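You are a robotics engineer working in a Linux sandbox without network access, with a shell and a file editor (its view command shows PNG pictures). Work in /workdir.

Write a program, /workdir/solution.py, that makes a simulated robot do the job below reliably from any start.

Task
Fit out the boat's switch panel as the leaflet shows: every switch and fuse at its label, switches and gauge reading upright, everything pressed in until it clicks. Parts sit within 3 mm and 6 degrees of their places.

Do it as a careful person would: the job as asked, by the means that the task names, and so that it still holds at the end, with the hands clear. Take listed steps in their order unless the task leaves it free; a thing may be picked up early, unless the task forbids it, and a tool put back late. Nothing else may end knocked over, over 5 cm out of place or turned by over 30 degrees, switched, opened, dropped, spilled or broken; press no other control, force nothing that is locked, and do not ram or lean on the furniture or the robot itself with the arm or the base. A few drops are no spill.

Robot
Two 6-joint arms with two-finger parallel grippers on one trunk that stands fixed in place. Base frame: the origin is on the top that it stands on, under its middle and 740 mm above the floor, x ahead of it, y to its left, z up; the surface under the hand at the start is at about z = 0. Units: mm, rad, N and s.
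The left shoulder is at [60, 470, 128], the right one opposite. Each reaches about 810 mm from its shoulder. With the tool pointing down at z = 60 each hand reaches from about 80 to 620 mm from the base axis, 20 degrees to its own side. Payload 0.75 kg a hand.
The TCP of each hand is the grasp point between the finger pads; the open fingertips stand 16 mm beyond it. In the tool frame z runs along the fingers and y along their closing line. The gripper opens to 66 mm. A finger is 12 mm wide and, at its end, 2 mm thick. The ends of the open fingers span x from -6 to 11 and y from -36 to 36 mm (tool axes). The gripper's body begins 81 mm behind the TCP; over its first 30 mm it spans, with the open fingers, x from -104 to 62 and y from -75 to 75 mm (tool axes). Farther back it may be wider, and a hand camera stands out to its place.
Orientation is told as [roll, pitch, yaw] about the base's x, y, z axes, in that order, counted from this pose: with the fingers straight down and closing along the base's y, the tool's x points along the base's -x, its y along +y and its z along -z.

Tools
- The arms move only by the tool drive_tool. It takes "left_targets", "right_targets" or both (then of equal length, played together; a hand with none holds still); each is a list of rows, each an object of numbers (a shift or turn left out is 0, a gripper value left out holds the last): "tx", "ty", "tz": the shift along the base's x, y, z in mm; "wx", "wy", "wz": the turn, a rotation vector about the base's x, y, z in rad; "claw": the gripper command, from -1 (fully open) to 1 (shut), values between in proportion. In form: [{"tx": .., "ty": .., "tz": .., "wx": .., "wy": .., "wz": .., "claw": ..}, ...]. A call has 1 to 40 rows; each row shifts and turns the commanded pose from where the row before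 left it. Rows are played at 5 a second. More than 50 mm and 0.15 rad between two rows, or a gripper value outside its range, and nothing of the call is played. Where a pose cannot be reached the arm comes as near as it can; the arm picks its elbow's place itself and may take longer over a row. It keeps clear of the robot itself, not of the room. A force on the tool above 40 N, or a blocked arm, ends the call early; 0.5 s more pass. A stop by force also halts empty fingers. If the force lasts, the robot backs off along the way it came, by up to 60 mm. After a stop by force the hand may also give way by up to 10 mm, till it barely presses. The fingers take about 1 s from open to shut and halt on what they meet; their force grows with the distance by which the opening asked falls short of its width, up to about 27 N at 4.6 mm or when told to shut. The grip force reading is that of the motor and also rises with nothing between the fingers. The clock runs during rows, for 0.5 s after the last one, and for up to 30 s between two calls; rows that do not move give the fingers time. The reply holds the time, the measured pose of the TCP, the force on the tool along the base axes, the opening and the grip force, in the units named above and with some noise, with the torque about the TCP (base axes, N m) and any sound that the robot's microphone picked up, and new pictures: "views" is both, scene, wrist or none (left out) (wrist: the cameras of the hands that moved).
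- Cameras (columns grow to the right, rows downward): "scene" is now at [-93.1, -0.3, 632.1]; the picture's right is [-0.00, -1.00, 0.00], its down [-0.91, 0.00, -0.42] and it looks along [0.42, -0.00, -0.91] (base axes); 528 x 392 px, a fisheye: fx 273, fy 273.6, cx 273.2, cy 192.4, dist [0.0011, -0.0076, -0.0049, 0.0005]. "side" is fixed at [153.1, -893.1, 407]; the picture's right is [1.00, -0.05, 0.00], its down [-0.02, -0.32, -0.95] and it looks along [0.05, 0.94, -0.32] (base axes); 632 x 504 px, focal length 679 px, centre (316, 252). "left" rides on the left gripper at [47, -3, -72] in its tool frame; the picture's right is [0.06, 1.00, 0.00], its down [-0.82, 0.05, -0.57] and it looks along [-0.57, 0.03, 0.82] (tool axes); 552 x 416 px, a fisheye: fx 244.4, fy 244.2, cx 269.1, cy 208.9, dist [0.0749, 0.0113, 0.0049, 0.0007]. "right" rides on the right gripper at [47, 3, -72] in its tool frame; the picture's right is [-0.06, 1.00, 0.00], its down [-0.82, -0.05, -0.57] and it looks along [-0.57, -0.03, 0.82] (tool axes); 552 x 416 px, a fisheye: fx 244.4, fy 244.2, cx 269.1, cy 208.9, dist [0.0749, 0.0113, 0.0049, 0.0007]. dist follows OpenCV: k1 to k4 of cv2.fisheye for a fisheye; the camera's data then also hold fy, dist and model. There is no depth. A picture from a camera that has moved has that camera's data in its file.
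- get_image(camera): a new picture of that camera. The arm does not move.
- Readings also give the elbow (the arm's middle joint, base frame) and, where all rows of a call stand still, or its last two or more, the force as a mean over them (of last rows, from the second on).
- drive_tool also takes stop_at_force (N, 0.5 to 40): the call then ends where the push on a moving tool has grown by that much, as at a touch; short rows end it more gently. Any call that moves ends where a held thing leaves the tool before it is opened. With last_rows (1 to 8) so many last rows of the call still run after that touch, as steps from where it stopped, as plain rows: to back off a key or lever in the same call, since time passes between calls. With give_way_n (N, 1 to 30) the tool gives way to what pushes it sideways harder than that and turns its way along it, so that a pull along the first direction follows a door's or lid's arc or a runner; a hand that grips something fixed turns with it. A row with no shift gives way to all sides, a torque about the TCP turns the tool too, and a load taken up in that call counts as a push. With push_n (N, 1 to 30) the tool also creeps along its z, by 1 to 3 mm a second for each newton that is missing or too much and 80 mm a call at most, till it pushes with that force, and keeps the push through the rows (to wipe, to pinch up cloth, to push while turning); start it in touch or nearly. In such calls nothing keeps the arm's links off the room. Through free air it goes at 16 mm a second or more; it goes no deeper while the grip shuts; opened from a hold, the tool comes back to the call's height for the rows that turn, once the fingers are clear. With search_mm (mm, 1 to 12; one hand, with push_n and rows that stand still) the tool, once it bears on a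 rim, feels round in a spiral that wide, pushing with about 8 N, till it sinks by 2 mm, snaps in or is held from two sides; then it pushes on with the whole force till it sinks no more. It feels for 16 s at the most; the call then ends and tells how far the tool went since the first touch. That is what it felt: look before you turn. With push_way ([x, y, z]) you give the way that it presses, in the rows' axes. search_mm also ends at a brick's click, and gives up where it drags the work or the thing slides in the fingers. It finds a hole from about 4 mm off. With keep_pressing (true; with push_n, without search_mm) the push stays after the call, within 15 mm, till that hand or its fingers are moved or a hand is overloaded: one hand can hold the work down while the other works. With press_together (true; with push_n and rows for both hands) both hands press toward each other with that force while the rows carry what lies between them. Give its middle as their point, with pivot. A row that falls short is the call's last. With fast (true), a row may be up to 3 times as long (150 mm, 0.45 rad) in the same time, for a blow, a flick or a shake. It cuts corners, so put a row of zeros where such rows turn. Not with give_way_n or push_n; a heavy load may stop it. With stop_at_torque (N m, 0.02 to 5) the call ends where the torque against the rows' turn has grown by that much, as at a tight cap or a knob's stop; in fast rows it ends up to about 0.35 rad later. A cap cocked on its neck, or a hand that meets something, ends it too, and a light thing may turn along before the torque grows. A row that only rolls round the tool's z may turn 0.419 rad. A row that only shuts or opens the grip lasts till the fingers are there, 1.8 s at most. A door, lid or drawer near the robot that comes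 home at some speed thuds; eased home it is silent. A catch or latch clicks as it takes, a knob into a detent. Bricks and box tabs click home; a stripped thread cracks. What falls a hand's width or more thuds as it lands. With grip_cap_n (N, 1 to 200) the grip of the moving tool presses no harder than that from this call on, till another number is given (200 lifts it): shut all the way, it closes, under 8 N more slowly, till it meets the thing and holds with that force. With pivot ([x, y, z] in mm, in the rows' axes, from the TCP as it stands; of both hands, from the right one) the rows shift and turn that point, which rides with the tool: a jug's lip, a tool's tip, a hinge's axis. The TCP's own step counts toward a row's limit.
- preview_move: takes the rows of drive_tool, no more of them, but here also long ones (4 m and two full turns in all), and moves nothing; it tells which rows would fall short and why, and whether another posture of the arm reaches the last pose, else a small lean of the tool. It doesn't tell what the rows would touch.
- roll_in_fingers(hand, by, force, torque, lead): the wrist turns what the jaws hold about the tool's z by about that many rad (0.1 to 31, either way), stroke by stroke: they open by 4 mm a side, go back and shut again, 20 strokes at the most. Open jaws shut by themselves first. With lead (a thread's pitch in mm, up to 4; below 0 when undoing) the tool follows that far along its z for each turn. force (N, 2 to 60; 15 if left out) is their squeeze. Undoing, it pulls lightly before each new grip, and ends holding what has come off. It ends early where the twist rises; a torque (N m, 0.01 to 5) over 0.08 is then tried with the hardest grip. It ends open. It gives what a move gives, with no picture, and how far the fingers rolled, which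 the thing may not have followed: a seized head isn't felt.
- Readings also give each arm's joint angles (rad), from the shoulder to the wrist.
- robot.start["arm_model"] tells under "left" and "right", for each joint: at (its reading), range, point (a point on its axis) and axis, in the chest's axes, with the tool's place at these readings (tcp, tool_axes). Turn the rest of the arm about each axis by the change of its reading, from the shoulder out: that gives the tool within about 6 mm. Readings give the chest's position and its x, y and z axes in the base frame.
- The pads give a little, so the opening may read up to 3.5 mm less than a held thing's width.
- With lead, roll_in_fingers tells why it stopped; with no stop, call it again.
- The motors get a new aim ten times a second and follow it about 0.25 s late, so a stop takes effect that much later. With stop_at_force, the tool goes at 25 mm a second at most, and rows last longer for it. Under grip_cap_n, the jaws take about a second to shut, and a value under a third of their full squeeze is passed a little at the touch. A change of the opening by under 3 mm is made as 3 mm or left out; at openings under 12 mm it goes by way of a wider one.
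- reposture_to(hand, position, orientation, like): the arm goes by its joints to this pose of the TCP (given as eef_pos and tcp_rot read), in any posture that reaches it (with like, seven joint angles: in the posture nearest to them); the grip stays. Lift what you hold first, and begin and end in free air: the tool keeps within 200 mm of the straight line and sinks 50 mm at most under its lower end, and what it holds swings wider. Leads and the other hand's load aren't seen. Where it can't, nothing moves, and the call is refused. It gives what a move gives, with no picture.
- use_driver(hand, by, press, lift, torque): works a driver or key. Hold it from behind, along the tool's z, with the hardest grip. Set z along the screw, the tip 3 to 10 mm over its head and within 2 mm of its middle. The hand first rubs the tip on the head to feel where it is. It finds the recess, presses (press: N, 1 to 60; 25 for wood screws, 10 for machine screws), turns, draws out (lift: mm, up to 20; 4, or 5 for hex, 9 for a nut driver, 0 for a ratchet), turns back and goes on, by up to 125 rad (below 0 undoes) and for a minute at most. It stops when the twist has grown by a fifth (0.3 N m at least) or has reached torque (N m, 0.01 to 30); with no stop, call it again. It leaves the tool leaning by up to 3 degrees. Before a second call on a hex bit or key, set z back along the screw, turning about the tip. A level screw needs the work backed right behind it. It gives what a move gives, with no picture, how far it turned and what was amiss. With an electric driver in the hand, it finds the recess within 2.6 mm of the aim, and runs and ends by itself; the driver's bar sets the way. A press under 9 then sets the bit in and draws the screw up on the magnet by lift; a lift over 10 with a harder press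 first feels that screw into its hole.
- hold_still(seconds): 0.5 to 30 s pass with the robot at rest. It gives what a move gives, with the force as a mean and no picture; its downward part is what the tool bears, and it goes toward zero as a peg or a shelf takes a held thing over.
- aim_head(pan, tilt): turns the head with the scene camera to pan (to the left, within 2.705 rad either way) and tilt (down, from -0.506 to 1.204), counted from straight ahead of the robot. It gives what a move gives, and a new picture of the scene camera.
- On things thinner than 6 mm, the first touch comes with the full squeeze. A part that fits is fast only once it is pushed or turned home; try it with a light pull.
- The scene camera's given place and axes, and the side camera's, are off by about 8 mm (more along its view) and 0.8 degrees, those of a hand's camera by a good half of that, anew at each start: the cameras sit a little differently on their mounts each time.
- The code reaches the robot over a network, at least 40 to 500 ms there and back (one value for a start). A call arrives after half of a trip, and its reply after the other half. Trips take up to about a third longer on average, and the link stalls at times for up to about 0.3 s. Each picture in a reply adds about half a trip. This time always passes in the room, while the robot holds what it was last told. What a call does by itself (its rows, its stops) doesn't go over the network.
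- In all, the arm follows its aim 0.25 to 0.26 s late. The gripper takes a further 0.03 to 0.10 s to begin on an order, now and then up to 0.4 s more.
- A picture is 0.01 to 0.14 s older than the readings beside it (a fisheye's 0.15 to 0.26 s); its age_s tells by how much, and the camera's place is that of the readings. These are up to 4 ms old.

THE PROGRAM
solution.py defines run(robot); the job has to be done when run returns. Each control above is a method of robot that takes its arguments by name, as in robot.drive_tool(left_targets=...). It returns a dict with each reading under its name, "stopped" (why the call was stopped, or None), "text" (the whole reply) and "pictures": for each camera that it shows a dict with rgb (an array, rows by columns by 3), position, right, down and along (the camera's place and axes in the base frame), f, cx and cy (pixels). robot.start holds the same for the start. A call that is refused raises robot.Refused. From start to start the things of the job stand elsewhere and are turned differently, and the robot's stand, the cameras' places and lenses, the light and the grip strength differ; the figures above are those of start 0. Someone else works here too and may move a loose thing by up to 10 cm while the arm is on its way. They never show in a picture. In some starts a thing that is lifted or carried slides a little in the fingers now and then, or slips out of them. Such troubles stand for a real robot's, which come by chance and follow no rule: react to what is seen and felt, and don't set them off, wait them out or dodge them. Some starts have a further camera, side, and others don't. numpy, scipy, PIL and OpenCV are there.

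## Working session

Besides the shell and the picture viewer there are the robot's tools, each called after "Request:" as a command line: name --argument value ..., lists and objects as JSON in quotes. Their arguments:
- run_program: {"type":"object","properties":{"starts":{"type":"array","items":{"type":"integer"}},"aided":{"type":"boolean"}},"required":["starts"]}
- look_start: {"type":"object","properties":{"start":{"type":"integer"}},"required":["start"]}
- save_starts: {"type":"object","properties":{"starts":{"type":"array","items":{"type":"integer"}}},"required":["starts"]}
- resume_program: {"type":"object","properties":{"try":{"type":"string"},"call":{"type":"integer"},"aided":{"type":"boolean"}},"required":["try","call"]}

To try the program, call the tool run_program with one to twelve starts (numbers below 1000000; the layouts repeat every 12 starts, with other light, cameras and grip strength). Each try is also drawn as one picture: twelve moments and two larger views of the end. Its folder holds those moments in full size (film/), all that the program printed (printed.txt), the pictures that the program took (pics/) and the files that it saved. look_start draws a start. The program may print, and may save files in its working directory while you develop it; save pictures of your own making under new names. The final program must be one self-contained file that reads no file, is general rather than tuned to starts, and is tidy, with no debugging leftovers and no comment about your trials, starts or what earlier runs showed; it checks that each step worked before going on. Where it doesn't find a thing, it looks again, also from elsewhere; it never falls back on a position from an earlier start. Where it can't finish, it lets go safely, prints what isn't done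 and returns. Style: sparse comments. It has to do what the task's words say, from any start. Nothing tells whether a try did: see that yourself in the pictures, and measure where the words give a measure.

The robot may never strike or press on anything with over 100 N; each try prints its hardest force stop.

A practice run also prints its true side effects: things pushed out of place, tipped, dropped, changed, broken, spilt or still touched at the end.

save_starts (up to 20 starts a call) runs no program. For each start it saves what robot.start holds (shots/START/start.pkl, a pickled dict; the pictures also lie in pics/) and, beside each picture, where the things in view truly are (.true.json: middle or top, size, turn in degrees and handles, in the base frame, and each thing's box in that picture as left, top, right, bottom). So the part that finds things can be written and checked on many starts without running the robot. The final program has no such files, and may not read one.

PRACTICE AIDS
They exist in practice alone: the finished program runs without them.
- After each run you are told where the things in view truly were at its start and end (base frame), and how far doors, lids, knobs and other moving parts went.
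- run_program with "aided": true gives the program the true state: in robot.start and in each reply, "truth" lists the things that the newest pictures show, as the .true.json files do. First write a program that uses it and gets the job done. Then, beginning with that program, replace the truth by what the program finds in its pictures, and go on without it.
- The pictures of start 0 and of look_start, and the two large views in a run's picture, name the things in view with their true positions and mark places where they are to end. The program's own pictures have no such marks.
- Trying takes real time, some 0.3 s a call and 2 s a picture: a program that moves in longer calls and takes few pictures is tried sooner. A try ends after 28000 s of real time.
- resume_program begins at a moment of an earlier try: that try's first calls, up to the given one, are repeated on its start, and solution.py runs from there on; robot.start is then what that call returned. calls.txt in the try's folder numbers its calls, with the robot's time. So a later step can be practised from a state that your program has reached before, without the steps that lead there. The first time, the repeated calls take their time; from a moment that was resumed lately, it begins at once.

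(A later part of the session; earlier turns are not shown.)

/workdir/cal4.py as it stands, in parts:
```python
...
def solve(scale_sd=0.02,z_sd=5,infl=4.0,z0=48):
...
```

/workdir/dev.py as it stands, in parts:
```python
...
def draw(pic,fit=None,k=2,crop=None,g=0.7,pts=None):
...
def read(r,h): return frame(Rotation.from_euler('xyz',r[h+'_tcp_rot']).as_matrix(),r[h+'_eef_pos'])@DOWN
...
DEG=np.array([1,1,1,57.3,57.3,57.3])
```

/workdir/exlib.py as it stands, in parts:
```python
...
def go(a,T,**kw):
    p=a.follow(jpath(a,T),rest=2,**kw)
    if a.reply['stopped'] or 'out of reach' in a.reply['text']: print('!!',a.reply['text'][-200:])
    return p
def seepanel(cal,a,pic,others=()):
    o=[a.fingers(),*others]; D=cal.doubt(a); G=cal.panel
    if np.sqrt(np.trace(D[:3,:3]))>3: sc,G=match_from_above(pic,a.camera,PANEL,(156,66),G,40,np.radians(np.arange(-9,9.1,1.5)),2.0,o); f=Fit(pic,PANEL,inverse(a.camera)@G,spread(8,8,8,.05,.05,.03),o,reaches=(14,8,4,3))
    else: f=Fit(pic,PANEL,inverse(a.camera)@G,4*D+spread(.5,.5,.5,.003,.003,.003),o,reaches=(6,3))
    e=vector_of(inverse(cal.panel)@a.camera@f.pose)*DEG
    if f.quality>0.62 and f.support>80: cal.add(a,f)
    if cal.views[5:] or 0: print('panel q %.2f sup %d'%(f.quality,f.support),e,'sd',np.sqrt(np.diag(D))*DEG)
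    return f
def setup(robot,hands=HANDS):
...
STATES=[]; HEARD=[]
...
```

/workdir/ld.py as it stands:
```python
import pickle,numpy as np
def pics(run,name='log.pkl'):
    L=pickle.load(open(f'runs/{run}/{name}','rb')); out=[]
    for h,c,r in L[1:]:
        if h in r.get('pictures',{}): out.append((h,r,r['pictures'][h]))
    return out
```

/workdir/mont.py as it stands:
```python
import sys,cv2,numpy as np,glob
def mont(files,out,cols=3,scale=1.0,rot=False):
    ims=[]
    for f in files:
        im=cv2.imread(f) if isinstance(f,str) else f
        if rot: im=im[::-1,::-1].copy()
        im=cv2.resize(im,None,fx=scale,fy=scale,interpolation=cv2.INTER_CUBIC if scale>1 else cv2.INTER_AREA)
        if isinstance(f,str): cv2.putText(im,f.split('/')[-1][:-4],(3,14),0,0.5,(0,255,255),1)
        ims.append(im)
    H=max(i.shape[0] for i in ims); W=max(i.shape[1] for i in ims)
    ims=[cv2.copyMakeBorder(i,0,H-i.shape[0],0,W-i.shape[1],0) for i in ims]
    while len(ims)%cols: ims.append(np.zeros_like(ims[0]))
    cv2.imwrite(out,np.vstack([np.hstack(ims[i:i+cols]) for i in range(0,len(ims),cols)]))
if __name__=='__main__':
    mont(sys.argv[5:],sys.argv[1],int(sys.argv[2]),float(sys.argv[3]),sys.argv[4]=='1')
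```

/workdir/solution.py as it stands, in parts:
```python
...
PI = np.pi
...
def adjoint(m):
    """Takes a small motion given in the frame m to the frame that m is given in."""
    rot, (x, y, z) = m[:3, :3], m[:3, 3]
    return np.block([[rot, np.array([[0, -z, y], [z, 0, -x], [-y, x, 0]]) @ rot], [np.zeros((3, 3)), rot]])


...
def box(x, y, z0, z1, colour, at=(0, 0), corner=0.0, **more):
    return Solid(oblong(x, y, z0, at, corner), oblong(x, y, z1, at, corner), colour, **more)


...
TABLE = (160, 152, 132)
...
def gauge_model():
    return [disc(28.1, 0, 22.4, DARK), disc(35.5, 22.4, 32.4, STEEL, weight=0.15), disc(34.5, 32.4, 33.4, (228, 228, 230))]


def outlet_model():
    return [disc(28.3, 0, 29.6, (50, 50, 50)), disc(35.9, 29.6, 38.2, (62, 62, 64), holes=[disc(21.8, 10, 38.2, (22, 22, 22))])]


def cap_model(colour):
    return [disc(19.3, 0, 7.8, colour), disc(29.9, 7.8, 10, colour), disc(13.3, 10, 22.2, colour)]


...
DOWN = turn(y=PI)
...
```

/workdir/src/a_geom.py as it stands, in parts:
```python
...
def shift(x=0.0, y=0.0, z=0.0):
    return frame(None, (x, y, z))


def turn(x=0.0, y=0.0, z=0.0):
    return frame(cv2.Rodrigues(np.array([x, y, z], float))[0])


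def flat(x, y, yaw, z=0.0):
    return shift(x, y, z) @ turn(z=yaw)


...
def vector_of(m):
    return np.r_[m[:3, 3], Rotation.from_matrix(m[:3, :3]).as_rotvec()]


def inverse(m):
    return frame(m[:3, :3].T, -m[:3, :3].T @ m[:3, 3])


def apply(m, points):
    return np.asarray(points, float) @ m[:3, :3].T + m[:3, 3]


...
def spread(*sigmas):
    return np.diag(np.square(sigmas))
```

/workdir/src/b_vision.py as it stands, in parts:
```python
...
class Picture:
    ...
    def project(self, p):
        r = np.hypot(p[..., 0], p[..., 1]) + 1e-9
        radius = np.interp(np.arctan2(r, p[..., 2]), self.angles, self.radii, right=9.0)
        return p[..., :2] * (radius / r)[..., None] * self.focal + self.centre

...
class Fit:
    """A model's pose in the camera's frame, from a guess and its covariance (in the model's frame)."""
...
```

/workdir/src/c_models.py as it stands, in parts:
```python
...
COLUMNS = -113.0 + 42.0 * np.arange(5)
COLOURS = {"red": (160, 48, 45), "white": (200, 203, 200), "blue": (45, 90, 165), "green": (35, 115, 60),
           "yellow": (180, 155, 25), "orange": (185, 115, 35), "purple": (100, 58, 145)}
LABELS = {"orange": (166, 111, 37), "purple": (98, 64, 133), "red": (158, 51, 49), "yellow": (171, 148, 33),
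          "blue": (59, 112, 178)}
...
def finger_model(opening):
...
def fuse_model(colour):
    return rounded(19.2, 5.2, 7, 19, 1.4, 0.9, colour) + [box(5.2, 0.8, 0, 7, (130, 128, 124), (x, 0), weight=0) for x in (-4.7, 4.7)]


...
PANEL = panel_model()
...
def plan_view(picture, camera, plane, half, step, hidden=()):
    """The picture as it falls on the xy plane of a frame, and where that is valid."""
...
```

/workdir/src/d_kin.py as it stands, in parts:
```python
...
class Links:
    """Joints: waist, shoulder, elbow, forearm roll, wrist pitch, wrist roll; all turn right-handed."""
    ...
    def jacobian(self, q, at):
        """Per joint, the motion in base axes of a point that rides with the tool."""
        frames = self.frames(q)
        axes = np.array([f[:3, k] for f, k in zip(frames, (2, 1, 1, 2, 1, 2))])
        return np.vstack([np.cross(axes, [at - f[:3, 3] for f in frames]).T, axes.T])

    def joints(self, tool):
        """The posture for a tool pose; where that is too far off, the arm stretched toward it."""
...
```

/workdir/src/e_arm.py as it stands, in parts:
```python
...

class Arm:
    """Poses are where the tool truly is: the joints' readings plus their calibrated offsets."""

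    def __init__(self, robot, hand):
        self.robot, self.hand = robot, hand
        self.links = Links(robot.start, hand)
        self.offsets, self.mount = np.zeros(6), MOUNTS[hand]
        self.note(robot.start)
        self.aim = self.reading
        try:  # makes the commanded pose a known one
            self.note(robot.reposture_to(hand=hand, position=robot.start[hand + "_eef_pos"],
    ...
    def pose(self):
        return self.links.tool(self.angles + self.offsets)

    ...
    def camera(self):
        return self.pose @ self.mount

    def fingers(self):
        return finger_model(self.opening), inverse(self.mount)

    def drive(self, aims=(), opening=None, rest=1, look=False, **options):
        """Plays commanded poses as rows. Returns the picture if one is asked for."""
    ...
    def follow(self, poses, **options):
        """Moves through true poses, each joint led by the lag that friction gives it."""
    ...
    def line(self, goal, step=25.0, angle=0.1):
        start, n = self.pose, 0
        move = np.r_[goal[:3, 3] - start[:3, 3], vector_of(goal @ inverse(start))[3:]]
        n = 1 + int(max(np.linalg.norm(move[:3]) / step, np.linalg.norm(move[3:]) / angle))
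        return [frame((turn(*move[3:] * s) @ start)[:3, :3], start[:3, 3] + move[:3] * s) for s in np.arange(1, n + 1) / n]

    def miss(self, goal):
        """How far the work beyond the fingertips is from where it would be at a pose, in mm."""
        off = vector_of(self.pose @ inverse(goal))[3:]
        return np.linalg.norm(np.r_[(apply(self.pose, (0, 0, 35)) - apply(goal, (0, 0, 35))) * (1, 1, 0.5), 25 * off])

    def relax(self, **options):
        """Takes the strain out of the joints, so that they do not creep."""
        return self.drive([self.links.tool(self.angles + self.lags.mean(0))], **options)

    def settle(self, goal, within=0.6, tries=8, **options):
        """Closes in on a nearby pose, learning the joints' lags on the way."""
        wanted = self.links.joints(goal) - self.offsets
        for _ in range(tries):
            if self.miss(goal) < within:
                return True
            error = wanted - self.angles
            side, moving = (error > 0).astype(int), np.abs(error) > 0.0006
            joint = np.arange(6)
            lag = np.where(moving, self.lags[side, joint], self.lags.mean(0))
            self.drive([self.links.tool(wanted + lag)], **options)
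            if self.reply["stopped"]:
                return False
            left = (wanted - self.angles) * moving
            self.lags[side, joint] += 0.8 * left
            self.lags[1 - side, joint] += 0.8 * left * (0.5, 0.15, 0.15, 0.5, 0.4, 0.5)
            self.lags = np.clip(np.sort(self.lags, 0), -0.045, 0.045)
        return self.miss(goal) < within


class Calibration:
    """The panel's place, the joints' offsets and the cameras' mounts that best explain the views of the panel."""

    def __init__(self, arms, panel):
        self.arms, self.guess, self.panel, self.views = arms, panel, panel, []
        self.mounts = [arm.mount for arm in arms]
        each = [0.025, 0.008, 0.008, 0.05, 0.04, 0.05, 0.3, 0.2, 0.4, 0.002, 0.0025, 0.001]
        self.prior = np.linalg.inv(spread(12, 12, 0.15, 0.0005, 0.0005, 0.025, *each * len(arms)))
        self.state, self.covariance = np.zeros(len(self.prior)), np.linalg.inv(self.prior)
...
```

```bash
cd /workdir && cat runs/018_start0/printed.txt | tr -s ' ' | cut -c1-150 | grep -v "^panel\|hold q\|^pre" | head -42
```

```text
[ 0.36 0.29 -0.15 -1.64 -0.34 -5.13]
== red fuse 0.2
 hover True [ 0.25 0.23 9.24 -0.06 -0.03 0.05] [0.6 2.7 5.5] [([183.0, -12.0, 67.0], -89.0, 0)] 
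 z3.0 [-0.45 0.17 6.23 0.08 0.36 0.08] [ 0.51 1.23 12.95] [([183.0, -12.0, 64.0], -89.0, 0)] 
 [([183.0, -13.0, 63.0], -89.0, 12)] [186.31 -13.42 48.01]
 tip 25 [-1.32 -1.3 25.47] [1.2 5.5 7.2]
 tip 23 [-2.18 -0.81 25.46] [ 0.5 3.2 10.7]
 tip 21 [-2.41 -0.49 25.47] [-0.3 0.1 11.2]
 tip 19 [-4.37 1.2 25.15] [ 1. 4. 12.9]
 tip 17 [-5.59 2.65 24.67] [ 4. 11.1 15.1]
 tip 15 [-4.57 1.97 23.89] [ 4. 13.7 17.4]
 tip 13 [-4.57 1.97 23.89] [ 0.7 0.3 16.8]
 tip 11 [-4.57 1.97 23.89] [ 1.4 2.4 20.6]
 tip 9 [-4.57 1.87 23.79] [ 0.8 4.3 24.4]
 tip 7 [-4.58 1.88 23.79] [ 1.6 4.3 26.6]
 tip 5 [-4.53 1.88 23.79] [ 1.2 2.3 30.5]
 tip 3 [-4.48 2. 23.8 ] [ 0.6 2.9 31.9]
 tip 1 [-4.53 2. 23.79] [ 1.3 2.9 35.2]
[([183.0, -12.0, 62.0], -90.0, 2)]
== yellow fuse 0
 hover True [ 0.15 0.34 8.63 -0.07 0.05 -0.16] [ 1.8 4.5 -1.1] [([183.0, -54.0, 66.0], -91.0, 1)] 
 z-9.0 [-1.06 0.36 3.89 0.11 0.84 -0.11] [-0.36 -1.59 23.77] [([183.0, -53.0, 62.0], -91.0, 1)] 
 [([183.0, -53.0, 62.0], -91.0, 1)] [186.19 -55.37 48. ]
 tip 25 [-1.01 0.7 27.5 ] [2.8 7.9 2.6]
 tip 23 [-0.81 0.25 23.49] [0.3 1.8 4.6]
 tip 21 [-0.81 0.25 23.39] [ 1. 4.6 12.5]
 tip 19 [-0.82 0.26 23.39] [ 0.1 -0.2 11.6]
 tip 17 [-0.82 0.26 23.39] [ 0.6 1.9 15.6]
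 tip 15 [-0.75 0.29 23.4 ] [ 1.3 2.4 18.3]
 tip 13 [-0.81 0.26 23.28] [ 0.3 0.9 21.1]
 tip 11 [-0.77 0.27 23.28] [ 0.7 -1.4 24. ]
 tip 9 [-0.73 0.31 23.3 ] [ 0.4 -2.9 27.4]
 tip 7 [-0.71 0.31 23.31] [-2.2 -6.8 30.1]
 tip 5 [-0.73 0.27 23.28] [-1.4 -7.2 31.8]
 tip 3 [-0.73 0.27 23.28] [-0.8 -7.2 35.7]
[([183.0, -53.0, 62.0], -91.0, 2)]
== blue fuse 0.2
 hover True [ 0.63 -0. 8.67 -0.04 0.15 -0.12] [ -3.8 -11. -1.6] [([183.0, -96.0, 66.0], -89.0, 1)] 
 z-4.5 [-0.85 0.32 5.64 0.1 0.71 0.08] [ 0.33 -0.72 24.25] [([183.0, -95.0, 63.0], -89.0, 1)] 
 [([183.0, -97.0, 63.0], -89.0, 13)] [185.95 -97.39 47.99]
 tip 25 [-0.13 -0.78 25.38] [4. 9.5 2.8]
 tip 23 [-2.15 -1.81 25.05] [ 1.9 10.7 12.3]
```

```bash
cd /workdir && export OMP_NUM_THREADS=1 && ls runs/018_start0/film | head -20; ls pics | head; cat > t7.py <<'E'
from dev import *
log,P,ST,start=pickle.load(open('runs/018_start0/log.pkl','rb'))
ims=[]
for name,tag,T,M,w,d in log:
    if (tag=='out2') or (tag=='above' and 'red' not in name):
        pic=Picture(d); C=inverse(T@M)@P; x=COLUMNS[list(LABELS).index(name.split()[0])]
        if tag=='above': x-=42
        ims.append(draw(pic,None,6,crop=(*pic.project(apply(C,(x,-32,12))),40),g=0.55))
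mont(ims,'v/a.png',3,0.9)
E
python t7.py; ls runs/00*_start*/pics | head -30
```

```text
00_0s.png
01_19s.png
02_46s.png
03_64s.png
04_81s.png
05_105s.png
06_124s.png
07_156s.png
08_185s.png
09_219s.png
10_273s.png
11_304s.png
runs/002_start1/pics:
000_left.json
000_left.png
000_right.json
000_right.png
000_scene.json
000_scene.png
000_side.json
000_side.png

runs/003_start0/pics:
000_left.json
000_left.png
000_right.json
000_right.png
000_scene.json
000_scene.png
000_side.json
000_side.png
001_left.json
001_left.png
002_left.json
002_left.png
003_left.json
003_left.png
005_left.json
005_left.png
006_left.json
006_left.png
007_left.json
```

View /workdir/v/a.png

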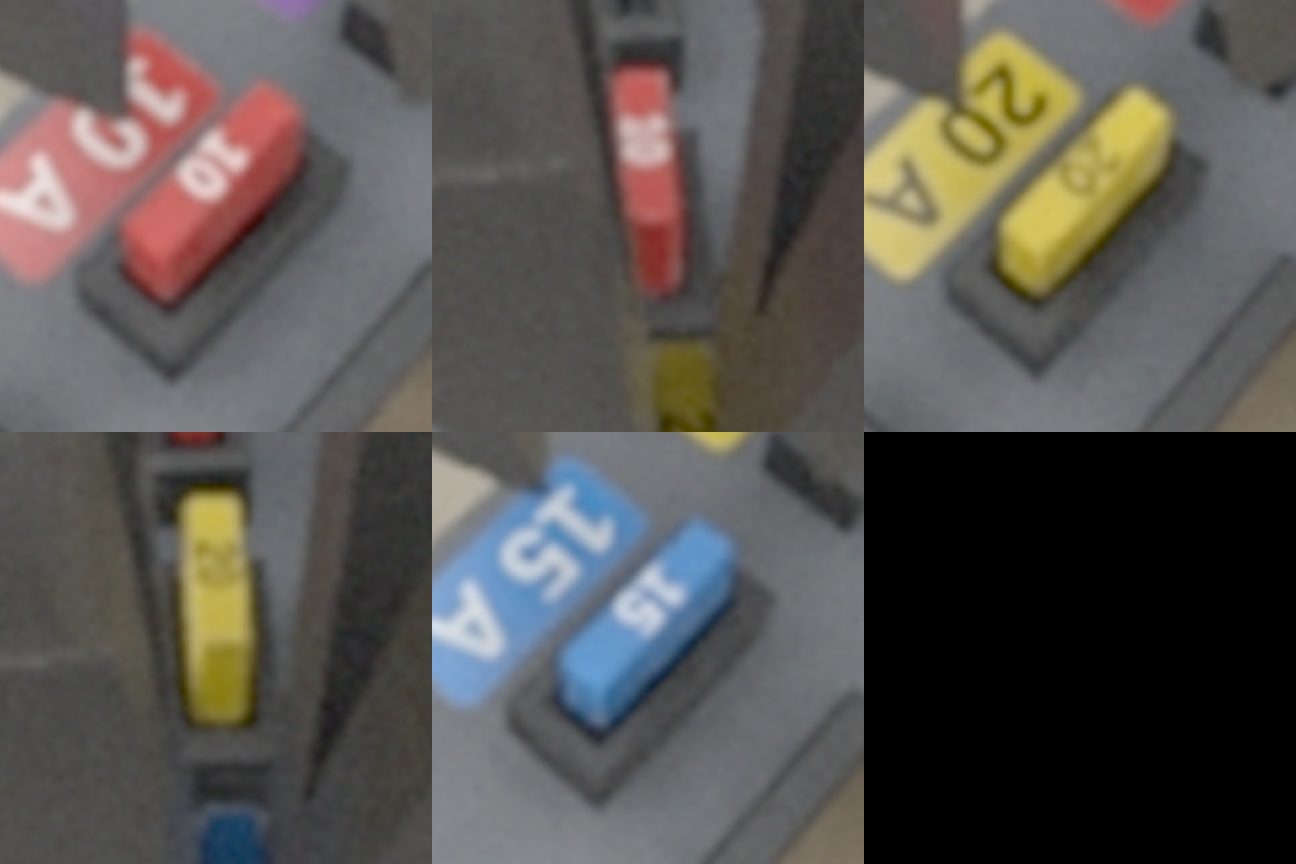

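```bash
cd /workdir && export OMP_NUM_THREADS=1 && cat > t7.py <<'E'
from dev import *
best=[];hold=[]
for j in glob.glob('runs/0*_start0/pics/*_left.json')+glob.glob('runs/0*_start0/pics/*_right.json'):
    d=json.load(open(j))
    if 'position' not in d: continue
    p=np.array(d['position']); al=np.array(d['along'])
    v=np.array([470,-34,110])-p
    if v@al/np.linalg.norm(v)>0.8: best.append((np.linalg.norm(v),j))
    for y in (72,30,-12,-54,-96):
        v=np.array([183,y,55])-p
        if v@al/np.linalg.norm(v)>0.6 and -v[2]/np.linalg.norm(v)>0.975: hold.append((round(np.linalg.norm(v)),j,y))
print(sorted(best)[:5]); print(sorted(hold)[:12]); print(d.keys())
E
python t7.py
```

```text
[(np.float64(221.10461324902292), 'runs/003_start0/pics/006_left.json'), (np.float64(225.58488424537666), 'runs/003_start0/pics/003_left.json'), (np.float64(250.32818458975012), 'runs/003_start0/pics/002_left.json'), (np.float64(259.0391862247872), 'runs/007_start0/pics/020_left.json'), (np.float64(261.0483671659334), 'runs/003_start0/pics/014_right.json')]
[(94, 'runs/006_start0/pics/049_right.json', -96), (95, 'runs/017_start0/pics/311_right.json', -96), (96, 'runs/017_start0/pics/243_right.json', -54), (96, 'runs/017_start0/pics/308_right.json', -96), (97, 'runs/017_start0/pics/241_right.json', -54), (98, 'runs/017_start0/pics/237_right.json', -54), (98, 'runs/017_start0/pics/239_right.json', -54), (98, 'runs/017_start0/pics/296_right.json', -96), (98, 'runs/017_start0/pics/298_right.json', -96), (98, 'runs/017_start0/pics/300_right.json', -96), (98, 'runs/017_start0/pics/302_right.json', -96), (98, 'runs/017_start0/pics/304_right.json', -96)]
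dict_keys(['position', 'right', 'down', 'along', 'f', 'cx', 'cy', 'fy', 'dist', 'model', 'age_s'])
```

```bash
cd /workdir && export OMP_NUM_THREADS=1 && cat > t7.py <<'E'
from dev import *
def load(j):
    d=json.load(open(j)); d['rgb']=cv2.imread(j[:-4]+'png')[...,::-1]; return Picture(d)
pic=load('runs/003_start0/pics/006_left.json')
c,s=np.cos(np.radians(-6)),np.sin(np.radians(-6))
# board plane, roughly
n=np.radians(68); plane=shift(488,-34,133)@turn(z=np.radians(-96))@turn(x=n)
v,_=plan_view(pic,pic.pose,plane,(230,150),0.36); a=np.clip(v[::-1,:,::-1],0,255).astype(np.uint8)
ims=[]
P=flat(215,-41,np.radians(-90),48)
for j in ('runs/006_start0/pics/049_right.json','runs/018_start0/pics/'+sorted(x for x in __import__('os').listdir('runs/018_start0/pics') if x.endswith('right.json'))[6]):
    pic=load(j); v,_=plan_view(pic,pic.pose,P@shift(34,-32,8),(64,22),0.1); ims.append((255*np.clip(v[::-1,:,::-1]/110,0,1)**0.8).astype(np.uint8))
cv2.imwrite('v/a.png',np.vstack([a[:,:1278],ims[0][:,:1278]]))
E
python t7.py
```

```text
(no output)
```

View /workdir/v/a.png

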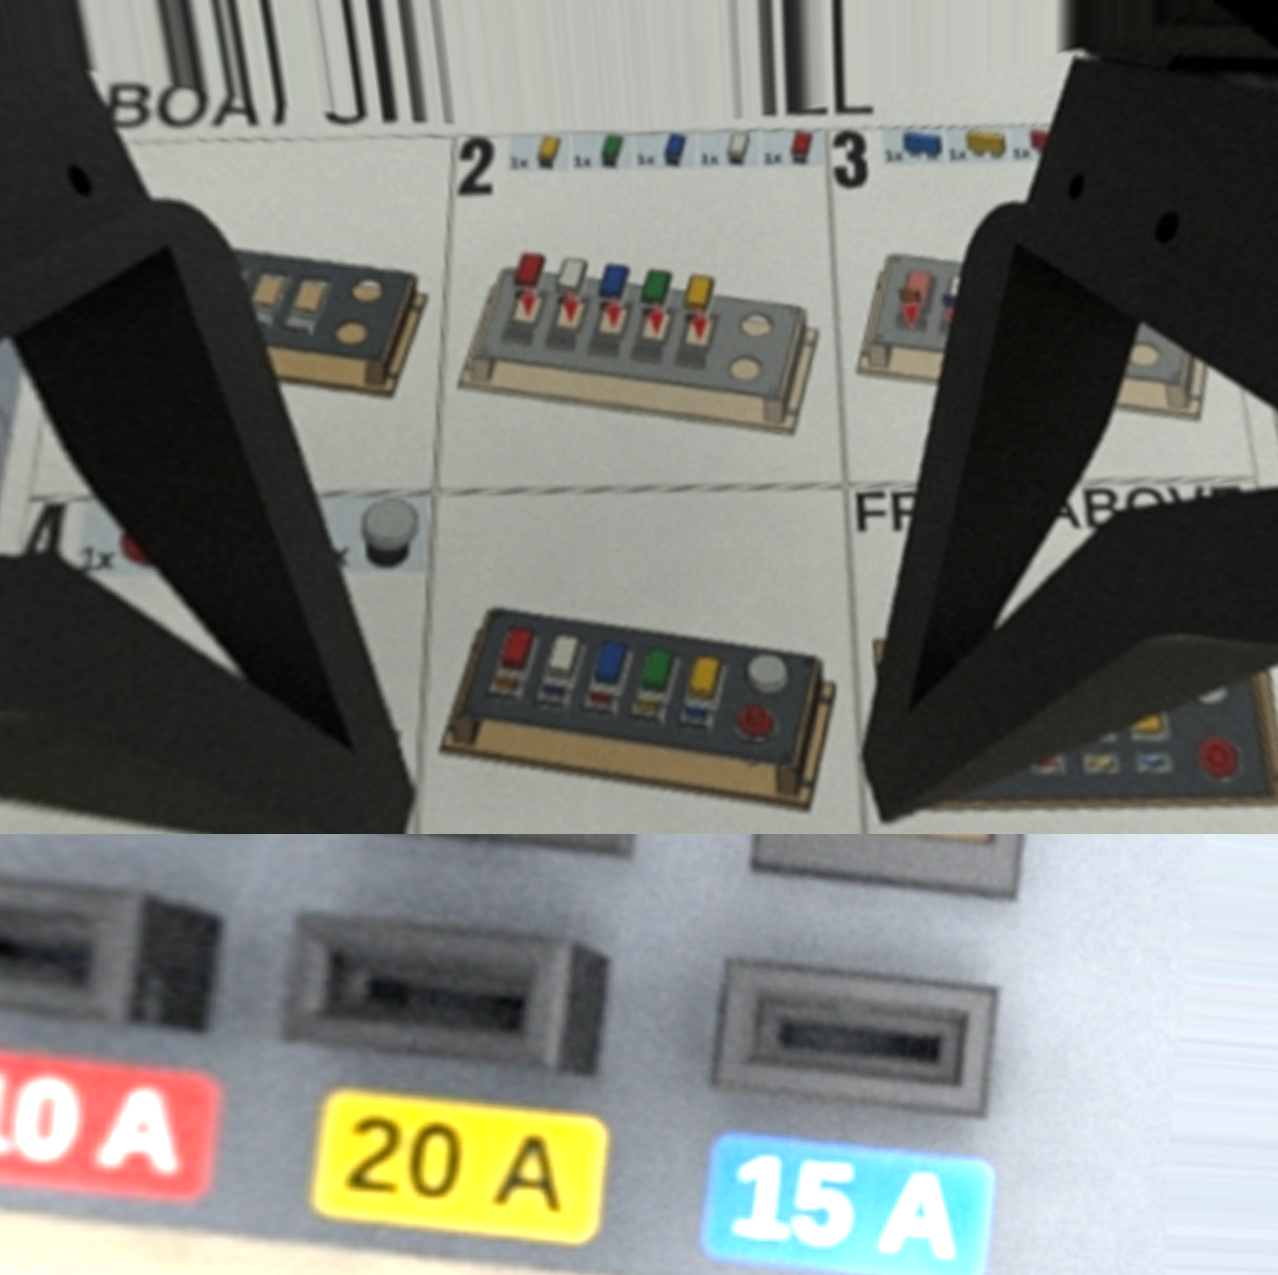

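```bash
cd /workdir && export OMP_NUM_THREADS=1 && python - <<'E'
import cv2,json,glob
im=cv2.imread('runs/018_start0/film.png'); print(im.shape)
h=im.shape[0]; cv2.imwrite('v/a.png',im[int(h*0.55):])
d=json.load(open(glob.glob('shots/0/pics/*scene.true.json')[0])); 
print(type(d), d.keys() if isinstance(d,dict) else len(d))
for t in (d if isinstance(d,list) else d.get('things',[])):
    if 'fuse' in t['name'] and ('red' in t['name'] or 'stand' in t['name']) or 'panel' in t['name'] or 'cap' in t['name']: print(t)
E
cat > t7.py <<'E'
from dev import *
log,P,ST,start=pickle.load(open('runs/018_start0/log.pkl','rb'))
ims=[]
for name,tag,T,M,w,d in log:
    if tag in('out2','out'):
        c=name.split()[0]; pic=Picture(d); F=(finger_model(w),inverse(M)); x=COLUMNS[list(LABELS).index(c)]; S=fuse_model(COLOURS[c])
        C=Fit(pic,PANEL,inverse(T@M)@P,spread(1,1,1,.01,.01,.01),[F],reaches=(5,3)).pose
        f=Fit(pic,S,C@shift(x,-32,4),spread(.6,.6,2,.05,.1,.03),[F,(PANEL,C)]); print(name,tag,f.quality.round(2),vector_of(inverse(C@shift(x,-32))@f.pose)*DEG,np.sqrt(np.diag(f.covariance))*DEG)
E
python t7.py
```

```text
(1000, 1280, 3)
<class 'dict'> dict_keys(['time_s', 'things'])
{'name': 'red fuse', 'centre': [146.0, -262.0, 17.0], 'size': [19.0, 5.0, 19.0], 'yaw': -94.0, 'tilt': 0, 'foot_top_z': [7.0, 26.0]}
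{'name': 'rubber dust cap', 'centre': [336.0, -349.0, 12.0], 'size': [30.0, 30.0, 23.0], 'yaw': -66.0, 'tilt': 0, 'foot_top_z': [0.0, 23.0], 'box': [383, 145, 392, 153]}
{'name': 'switch panel leaflet', 'centre': [488.0, -34.0, 133.0], 'size': [420.0, 193.0, 265.0], 'yaw': -96.0, 'tilt': 0, 'foot_top_z': [0.0, 265.0], 'box': [200, 28, 375, 139]}
{'name': 'fuse stand', 'centre': [214.0, -266.0, 7.0], 'size': [180.0, 50.0, 14.0], 'yaw': -4.0, 'tilt': 0, 'foot_top_z': [0.0, 14.0], 'box': [357, 156, 381, 218]}
red fuse out 0.73 [ 0.14 -0.1   4.01 -1.38  6.19  1.12] [0.47 0.36 1.44 1.29 2.83 0.77]
red fuse out2 0.82 [ 0.3   0.63  5.7   1.9   2.25 -1.26] [0.43 0.32 1.01 1.24 1.74 0.76]
yellow fuse out 0.82 [-0.04 -0.2   5.67 -1.91 -0.64  2.09] [0.52 0.32 1.18 1.1  2.78 0.68]
yellow fuse out2 0.68 [ 0.16  0.16  5.6   0.07 -0.15 -0.83] [0.5  0.45 1.17 1.58 2.18 0.91]
blue fuse out 0.79 [ 0.2  -0.31  4.64 -2.65  6.61  1.74] [0.46 0.35 1.35 1.28 2.42 0.76]
blue fuse out2 0.72 [ 0.08  0.29  5.59  1.66  0.2  -1.14] [0.48 0.41 1.29 1.5  2.49 0.89]
```

View /workdir/v/a.png

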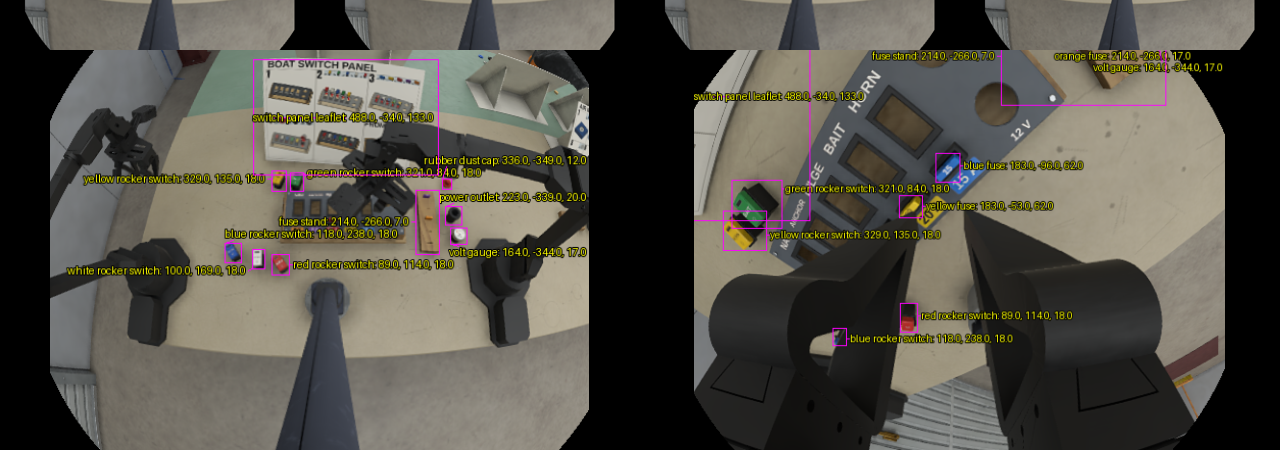

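```bash
cd /workdir && export OMP_NUM_THREADS=1 && cat > t7.py <<'E'
from dev import *
log,P,ST,start=pickle.load(open('runs/018_start0/log.pkl','rb'))
L=Links(start,'right'); X=[];Y=[];Q=[];Fz=[]
for h,aim,rd,F,T,ja in ST:
    if h!='right': continue
    q=L.joints(rd); J=L.jacobian(q,rd[:3,3]); J[:3]/=1000
    X.append(L.joints(aim)-q); Y.append(-J.T@np.r_[F,T]); Q.append(rd[:3,3]); Fz.append(F[2])
X,Y,Q,Fz=map(np.array,(X,Y,Q,Fz)); 
near=(np.abs(Q[:,1]+40)<90)&(Q[:,2]<110)
for j in range(6):
    for nm,m in(('near',near),('all',near|True)):
        A=np.c_[X[m,j],np.ones(m.sum())]; k,r=np.linalg.lstsq(A,Y[m,j],rcond=None)[:2]
        print(j,nm,'K %.1f bias %.2f rms %.3f'%(k[0],k[1],np.sqrt(r[0]/m.sum())),'lag range',np.percentile(X[m,j],[0,10,50,90,100])*1e3)
E
python t7.py
```

```text
0 near K 32.1 bias -0.02 rms 0.250 lag range [-5.36 -0.35  2.46  5.92  7.69]
0 all K 21.8 bias -0.00 rms 0.229 lag range [-10.47  -1.91   2.05   6.26   9.87]
1 near K 255.5 bias 5.32 rms 1.835 lag range [-37.52 -32.95  -5.77  15.11  29.44]
1 all K 247.8 bias 4.48 rms 2.105 lag range [-37.52 -32.71  -7.39  12.36  29.44]
2 near K 286.1 bias 0.83 rms 1.445 lag range [-18.86  -7.97   7.2   19.41  27.19]
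2 all K 271.4 bias 0.95 rms 1.428 lag range [-23.87 -10.47   3.18  16.93  27.19]
3 near K 7.5 bias 0.00 rms 0.129 lag range [-5.06 -3.6  -0.77  3.72  5.96]
3 all K 5.1 bias 0.01 rms 0.129 lag range [-5.76 -3.56 -0.48  3.27  8.19]
4 near K 32.4 bias 0.49 rms 1.119 lag range [-44.29 -23.25  -8.12  -0.7    6.71]
4 all K 26.3 bias 0.35 rms 1.118 lag range [-44.29 -21.13  -5.61   1.33   7.53]
5 near K 3.4 bias -0.01 rms 0.030 lag range [-6.36 -4.09  1.57  7.05 10.22]
5 all K 2.4 bias -0.00 rms 0.034 lag range [-11.43  -4.09   1.2    7.81  11.42]
```

```bash
cd /workdir && python - <<'E'
s=open('src/e_arm.py').read()
s=s.replace('''

class Arm:''','''STIFFNESS = np.array([43, 260, 250, 10, 37, 10]) * 1e3  # N mm per rad


class Arm:''',1)
old=s[s.index("    def settle(self"):s.index("class Calibration")]
new='''    def step(self, change, **options):
        """Turns the joints by small angles, learning their lags. Those with no change rest on their friction."""
        wanted, side, moving, joint = self.angles + change, (change > 0).astype(int), change != 0, np.arange(6)
        self.drive([self.links.tool(wanted + np.where(moving, self.lags[side, joint], self.lags.mean(0)))], **options)
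        left = np.clip(wanted - self.angles, -0.012, 0.012) * moving
        self.lags[side, joint] += 0.8 * left
        self.lags[1 - side, joint] += 0.8 * left * (0.5, 0.15, 0.15, 0.5, 0.4, 0.5)
        self.lags = np.clip(np.sort(self.lags, 0), *LAG_RANGE)

    def settle(self, goal, within=0.6, tries=8, **options):
        """Closes in on a nearby pose."""
        wanted = self.links.joints(goal) - self.offsets
        for _ in range(tries):
            if self.miss(goal) < within or self.reply["stopped"]:
                break
            error = wanted - self.angles
            self.step(error * (np.abs(error) > 0.0008), **options)
        return self.miss(goal) < within

    def trim(self, point, target, within=0.25, tries=14):
        """Aims the wrist so that lowering the shoulder alone brings a point of the tool onto a target."""
        for _ in range(tries + 1):
            at = apply(self.pose, point)
            slopes = self.links.jacobian(self.angles + self.offsets, at)[:3]
            change = np.zeros(6)
            change[[1, 3, 4]] = np.linalg.solve(slopes[:, [1, 3, 4]], target - at)
            change[1] = 0
            off = np.abs(change) * np.linalg.norm(slopes[:2], axis=0)
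            if off.max() < within or _ == tries:
                return np.linalg.norm(off)
            self.step(change * (off >= within))

    def dip(self, depth, force):
        """Lowers the hand by the shoulder alone. Tells whether it sank that far without meeting this force."""
        lever = -self.links.jacobian(self.angles, self.pose[:3, 3])[2, 1]
        goal, push = self.angles[1] + depth / lever, 1.0
        while (goal - self.angles[1]) * lever > 0.4:
            if push > force or self.reply["stopped"]:
                return False
            before, q = self.angles[1], self.angles + self.lags.mean(0)
            q[1] = min(goal, before + 1.5 / lever) + self.lags[1, 1] + (push - 1) * lever / STIFFNESS[1]
            self.drive([self.links.tool(q)])
            push += 1.5 * ((self.angles[1] - before) * lever < 0.6)
        return True

    def bear(self, pose, point, force, **options):
        """Holds a pose, and bears straight down with a force at a point of the tool."""
        q = self.links.joints(pose) - self.offsets
        strain = -force * self.links.jacobian(q, apply(self.links.tool(q), point))[2] / STIFFNESS
        lag = self.lags.mean(0) + np.clip(strain / 0.004, -1, 1) * (self.lags[1] - self.lags[0]) / 2
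        self.drive([self.links.tool(q + lag + strain)], **options)


'''
s=s.replace(old,new).replace("  # N mm per rad\n","  # N mm per rad\nLAG_RANGE = np.array([[-15, -45, -30, -12, -15, -15], [15, 8, 10, 12, 15, 15]]) * 1e-3\n")
open('src/e_arm.py','w').write(s)
E
cat > ex10.py <<'E'
def clear(a,poses):
    rows=[];A=a.aim
    for T in poses:
        T=a.links.tool(a.links.joints(T)-a.offsets)
        rows.append(dict(zip(("tx","ty","tz","wx","wy","wz"),np.r_[T[:3,3]-A[:3,3],vector_of(T@inverse(A))[3:]].tolist()))); A=T
    return 'every row' in a.robot.preview_move(**{a.hand+'_targets':rows})['text']
def run(robot):
    arms,cal=setup(robot,('right',)); L,a=arms; log=[]; placed=[]
    J=[(c+' fuse',fuse_model(COLOURS[c]),12,16,t,(x,-32,0),6.3,0) for c,x,t in zip(LABELS,COLUMNS,(.38,.3,0,0,0))][1::3]
    J+=[('volt gauge',gauge_model(),25.5,48,-.3,(107,29,-22.4),22.4,.1),('power outlet',outlet_model(),32,48,0,(107,-29,-29.6),29.6,.1),('rubber dust cap',cap_model(COLOURS['red']),13,28,0,(107,-29,0.8),7.8,.1)]
    try:
      for name,S,tip,op,phi,at,depth,lean in J:
        print('==',name); t=cal.truth[name]; fuse='fuse' in name; X=shift(1.5,0)@flat(*t['centre'][:2],np.radians(t['yaw']),t['foot_top_z'][0])
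        spin=0 if fuse else {'volt':np.radians(-132-t['yaw']),'powe':np.radians(-140-t['yaw']),'rubb':np.radians(-150-t['yaw'])}[name[:4]]
        def look(tag):
            pic=a.relax(look=True); log.append((name,tag,a.pose,a.mount,a.opening,a.reply['pictures'][a.hand])); return pic
        def truth(): return [(t['centre'],t['yaw'],t['tilt'],t['foot_top_z']) for t in a.reply.get('truth',[]) if t['name']==name]
        def grasp(X): return X@turn(z=PI+spin)@shift(z=tip+5.3*abs(np.sin(phi))+3*np.cos(phi))@turn(y=-phi)@DOWN@shift(-3.5,0,-13)
        G=grasp(X)
        while not clear(a,[shift(z=120)@G,shift(z=-3)@G]): phi-=0.1; G=grasp(X); print('phi',phi)
        go(a,shift(z=170-G[2,3])@G,opening=op); a.follow(a.line(shift(z=22)@G,12)); a.settle(shift(z=20)@G,1.0); pic=look('pre')
        f=Fit(pic,S,inverse(a.camera)@X,spread(2,2,.4,.005,.005,.03 if fuse else .001),[a.fingers()]+fuse*[([box(50,180,-7,7,(165,135,100),weight=0)],inverse(a.camera)@X)],ground=TABLE); d=vector_of(inverse(X)@a.camera@f.pose); print('pre q %.2f'%f.quality,d*DEG); X=a.camera@f.pose
        G=grasp(X); a.follow(a.line(shift(z=1)@G,5)); a.settle(G,0.6); a.relax(opening=0,rest=6); hold=inverse(a.pose)@X; print('grip',a.opening,vector_of(inverse(G)@a.pose)*DEG)
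        if fuse:
            z0=a.pose[2,3]; P=a.pose
            for F in (2,4,6,9):
                a.bear(P,(3.5,0,13),-F); print('  pull stand',F,'%.2f'%(a.pose[2,3]-z0),a.force)
                if a.pose[2,3]-z0>1.5: break
        a.follow(a.line(shift(z=35)@a.pose,6)); pic=look('held')
        def inhand(pic,hold,others):
            A=adjoint(inverse(hold)@shift(3,0,13)); g=inverse(a.mount)@hold
            f=Fit(pic,S,g,A@spread(1,.5,.4,.01,.02,.02)@A.T,[a.fingers(),*others],inverse(a.camera)[:3,2],TABLE); print('  hold q %.2f'%f.quality,vector_of(inverse(g)@f.pose)*DEG,truth()); return a.mount@f.pose
        hold=inhand(pic,hold,[]); a.follow(a.line(shift(z=150-a.pose[2,3])@a.pose))
        def tool(z,lean=0,side=0): return cal.panel@shift(*at)@turn(z=spin)@shift(0,-side,depth+z)@turn(x=-lean)@turn(z=-spin)@inverse(hold)
        go(a,tool(45)); a.follow(a.line(tool(9,lean),8)); a.settle(tool(8,lean),1.0); pic=look('above'); held=(S,inverse(a.mount)@hold); O=[(s,inverse(a.camera)@cal.panel@p) for s,p in placed]
        seepanel(cal,a,pic,[held]+O); hold=inhand(pic,hold,[(PANEL,inverse(a.camera)@cal.panel)]+O)
        def where(): return vector_of(inverse(cal.panel@shift(*at)@turn(z=spin))@a.pose@hold@turn(z=spin))*DEG
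        def state(tag): print('  ',tag,where(),a.force,a.opening)
        z0=2.0+14*lean; bias=10*lean; a.follow(a.line(tool(z0+1,lean,bias),3)); ok=a.settle(tool(z0,lean,bias),0.9); n=len(STATES)
        off=a.trim(hold[:3,3],(tool(14*lean,lean,bias)@hold)[:3,3]); state('hover %s %.2f n=%d'%(ok,off,len(STATES)-n))
        if fuse: print(a.dip(where()[2]-5,7)); state('dip')
        else:
            print(a.dip(where()[2]-depth-0.0,6)); state('dip1')
            a.follow([tool(-0.3,lean,-0.3),tool(-0.6,lean,-1.2)]); state('side'); print(a.dip(4.5,7)); state('dip2')
            if where()[2]<depth-3:
                a.follow([tool(-4-s*(depth-6),lean*max(0,1-2*s)) for s in np.linspace(0.1,1,8)]); state('deep')
        n=len(HEARD)
        for F in (3,6,9,12,15,18,21,24):
            a.bear(tool(where()[2]-depth),hold[:3,3],F,rest=2); print('   F',F,where(),a.force[2])
            if len(HEARD)>n: break
        if fuse:
            for dx,dy in ((1,0),(1,1),(0,1.5),(-1,1),(-1.5,0),(-1,-1),(0,-1.5),(1,-1),(1.5,0),(0,0)):
                a.bear(shift(2*dx,2*dy)@tool(where()[2]-depth),hold[:3,3],14,rest=2); print('   w',where()[:3],end='')
        look('in'); print('\n',truth())
        if 'blue' in name:
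            for F in (2,4,6,9,12,15,18,21):
                a.bear(tool(where()[2]-depth),hold[:3,3],-F,rest=2); print('   pull',F,where()[:3],a.force[2])
                if where()[2]>7: break
            a.settle(tool(-1),0.8)
            for F in (3,6,9,12,15,18):
                a.bear(tool(where()[2]-depth),hold[:3,3],F,rest=2); print('   F',F,where()[:3],a.force[2])
        a.relax(); a.drive(opening=a.opening+10,rest=4); a.follow(a.line(a.pose@shift(z=-25),6)); look('out'); placed.append((S,shift(*at)))
        print('  ',truth()); a.follow(a.line(shift(z=150-a.pose[2,3])@a.pose))
    finally: pickle.dump((log,cal.panel,STATES,robot.start),open('log.pkl','wb'))
E
cat src/[a-e]_*.py exlib.py ex10.py > solution.py; echo "
_run=run
def run(robot):
    import sys
    with open('out.txt','w') as sys.stdout: _run(robot)
    sys.stdout=sys.__stdout__" > quiet.py; cat quiet.py >> solution.py
```

```text
(no output)
```

Request:
run_program --starts '[0]' --aided true

```text
start 0: the program ran to its end; ended at 465 s after 295 calls; force stops 0; side effects: none; picture: runs/019_start0/film.png
truly, at the start (base frame, mm): red rocker switch middle [89.0, 114.0, 18.0], turned -53.0 degrees; white rocker switch middle [100.0, 169.0, 18.0], turned -85.0 degrees; blue rocker switch middle [118.0, 238.0, 18.0], turned -56.0 degrees; green rocker switch middle [321.0, 84.0, 18.0], turned -105.0 degrees; yellow rocker switch middle [329.0, 135.0, 18.0], turned -108.0 degrees; orange fuse middle [214.0, -266.0, 17.0], turned -94.0 degrees; purple fuse middle [281.0, -271.0, 17.0], turned -94.0 degrees; red fuse middle [146.0, -262.0, 17.0], turned -94.0 degrees; yellow fuse middle [248.0, -269.0, 17.0], turned -94.0 degrees; blue fuse middle [180.0, -264.0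, 17.0], turned -94.0 degrees; volt gauge middle [164.0, -344.0, 17.0], turned -104.0 degrees; power outlet middle [223.0, -339.0, 20.0], turned -101.0 degrees; rubber dust cap middle [336.0, -349.0, 12.0], turned -66.0 degrees; switch panel leaflet middle [488.0, -34.0, 133.0], turned -96.0 degrees; fuse stand middle [214.0, -266.0, 7.0], turned -4.0 degrees
truly, at the end (base frame, mm): red rocker switch middle [89.0, 114.0, 18.0], turned -53.0 degrees; white rocker switch middle [100.0, 169.0, 18.0], turned -85.0 degrees; blue rocker switch middle [118.0, 238.0, 18.0], turned -56.0 degrees; green rocker switch middle [321.0, 84.0, 18.0], turned -105.0 degrees; yellow rocker switch middle [329.0, 135.0, 18.0], turned -108.0 degrees; orange fuse middle [215.0, -263.0, 17.0], turned -95.0 degrees; purple fuse middle [183.0, 29.0, 62.0], turned -90.0 degrees; red fuse middle [147.0, -257.0, 17.0], turned -95.0 degrees; yellow fuse middle [249.0, -266.0, 17.0], turned -95.0 degrees; blue fuse middle [183.0, -96.0, 59.0], turned -90.0 degrees; volt gauge middle [244.0, -148.0, 41.0], turned -90.0 degrees; power outlet middle [186.0, -148.0, 38.0], turned -87.0 degrees; rubber dust cap middle [186.0, -148.0, 61.0], turned -90.0 degrees; fuse stand middle [215.0, -262.0, 7.0], turned -5.0 degrees; switch panel leaflet middle [488.0, -34.0, 133.0], turned -96.0 degrees
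```

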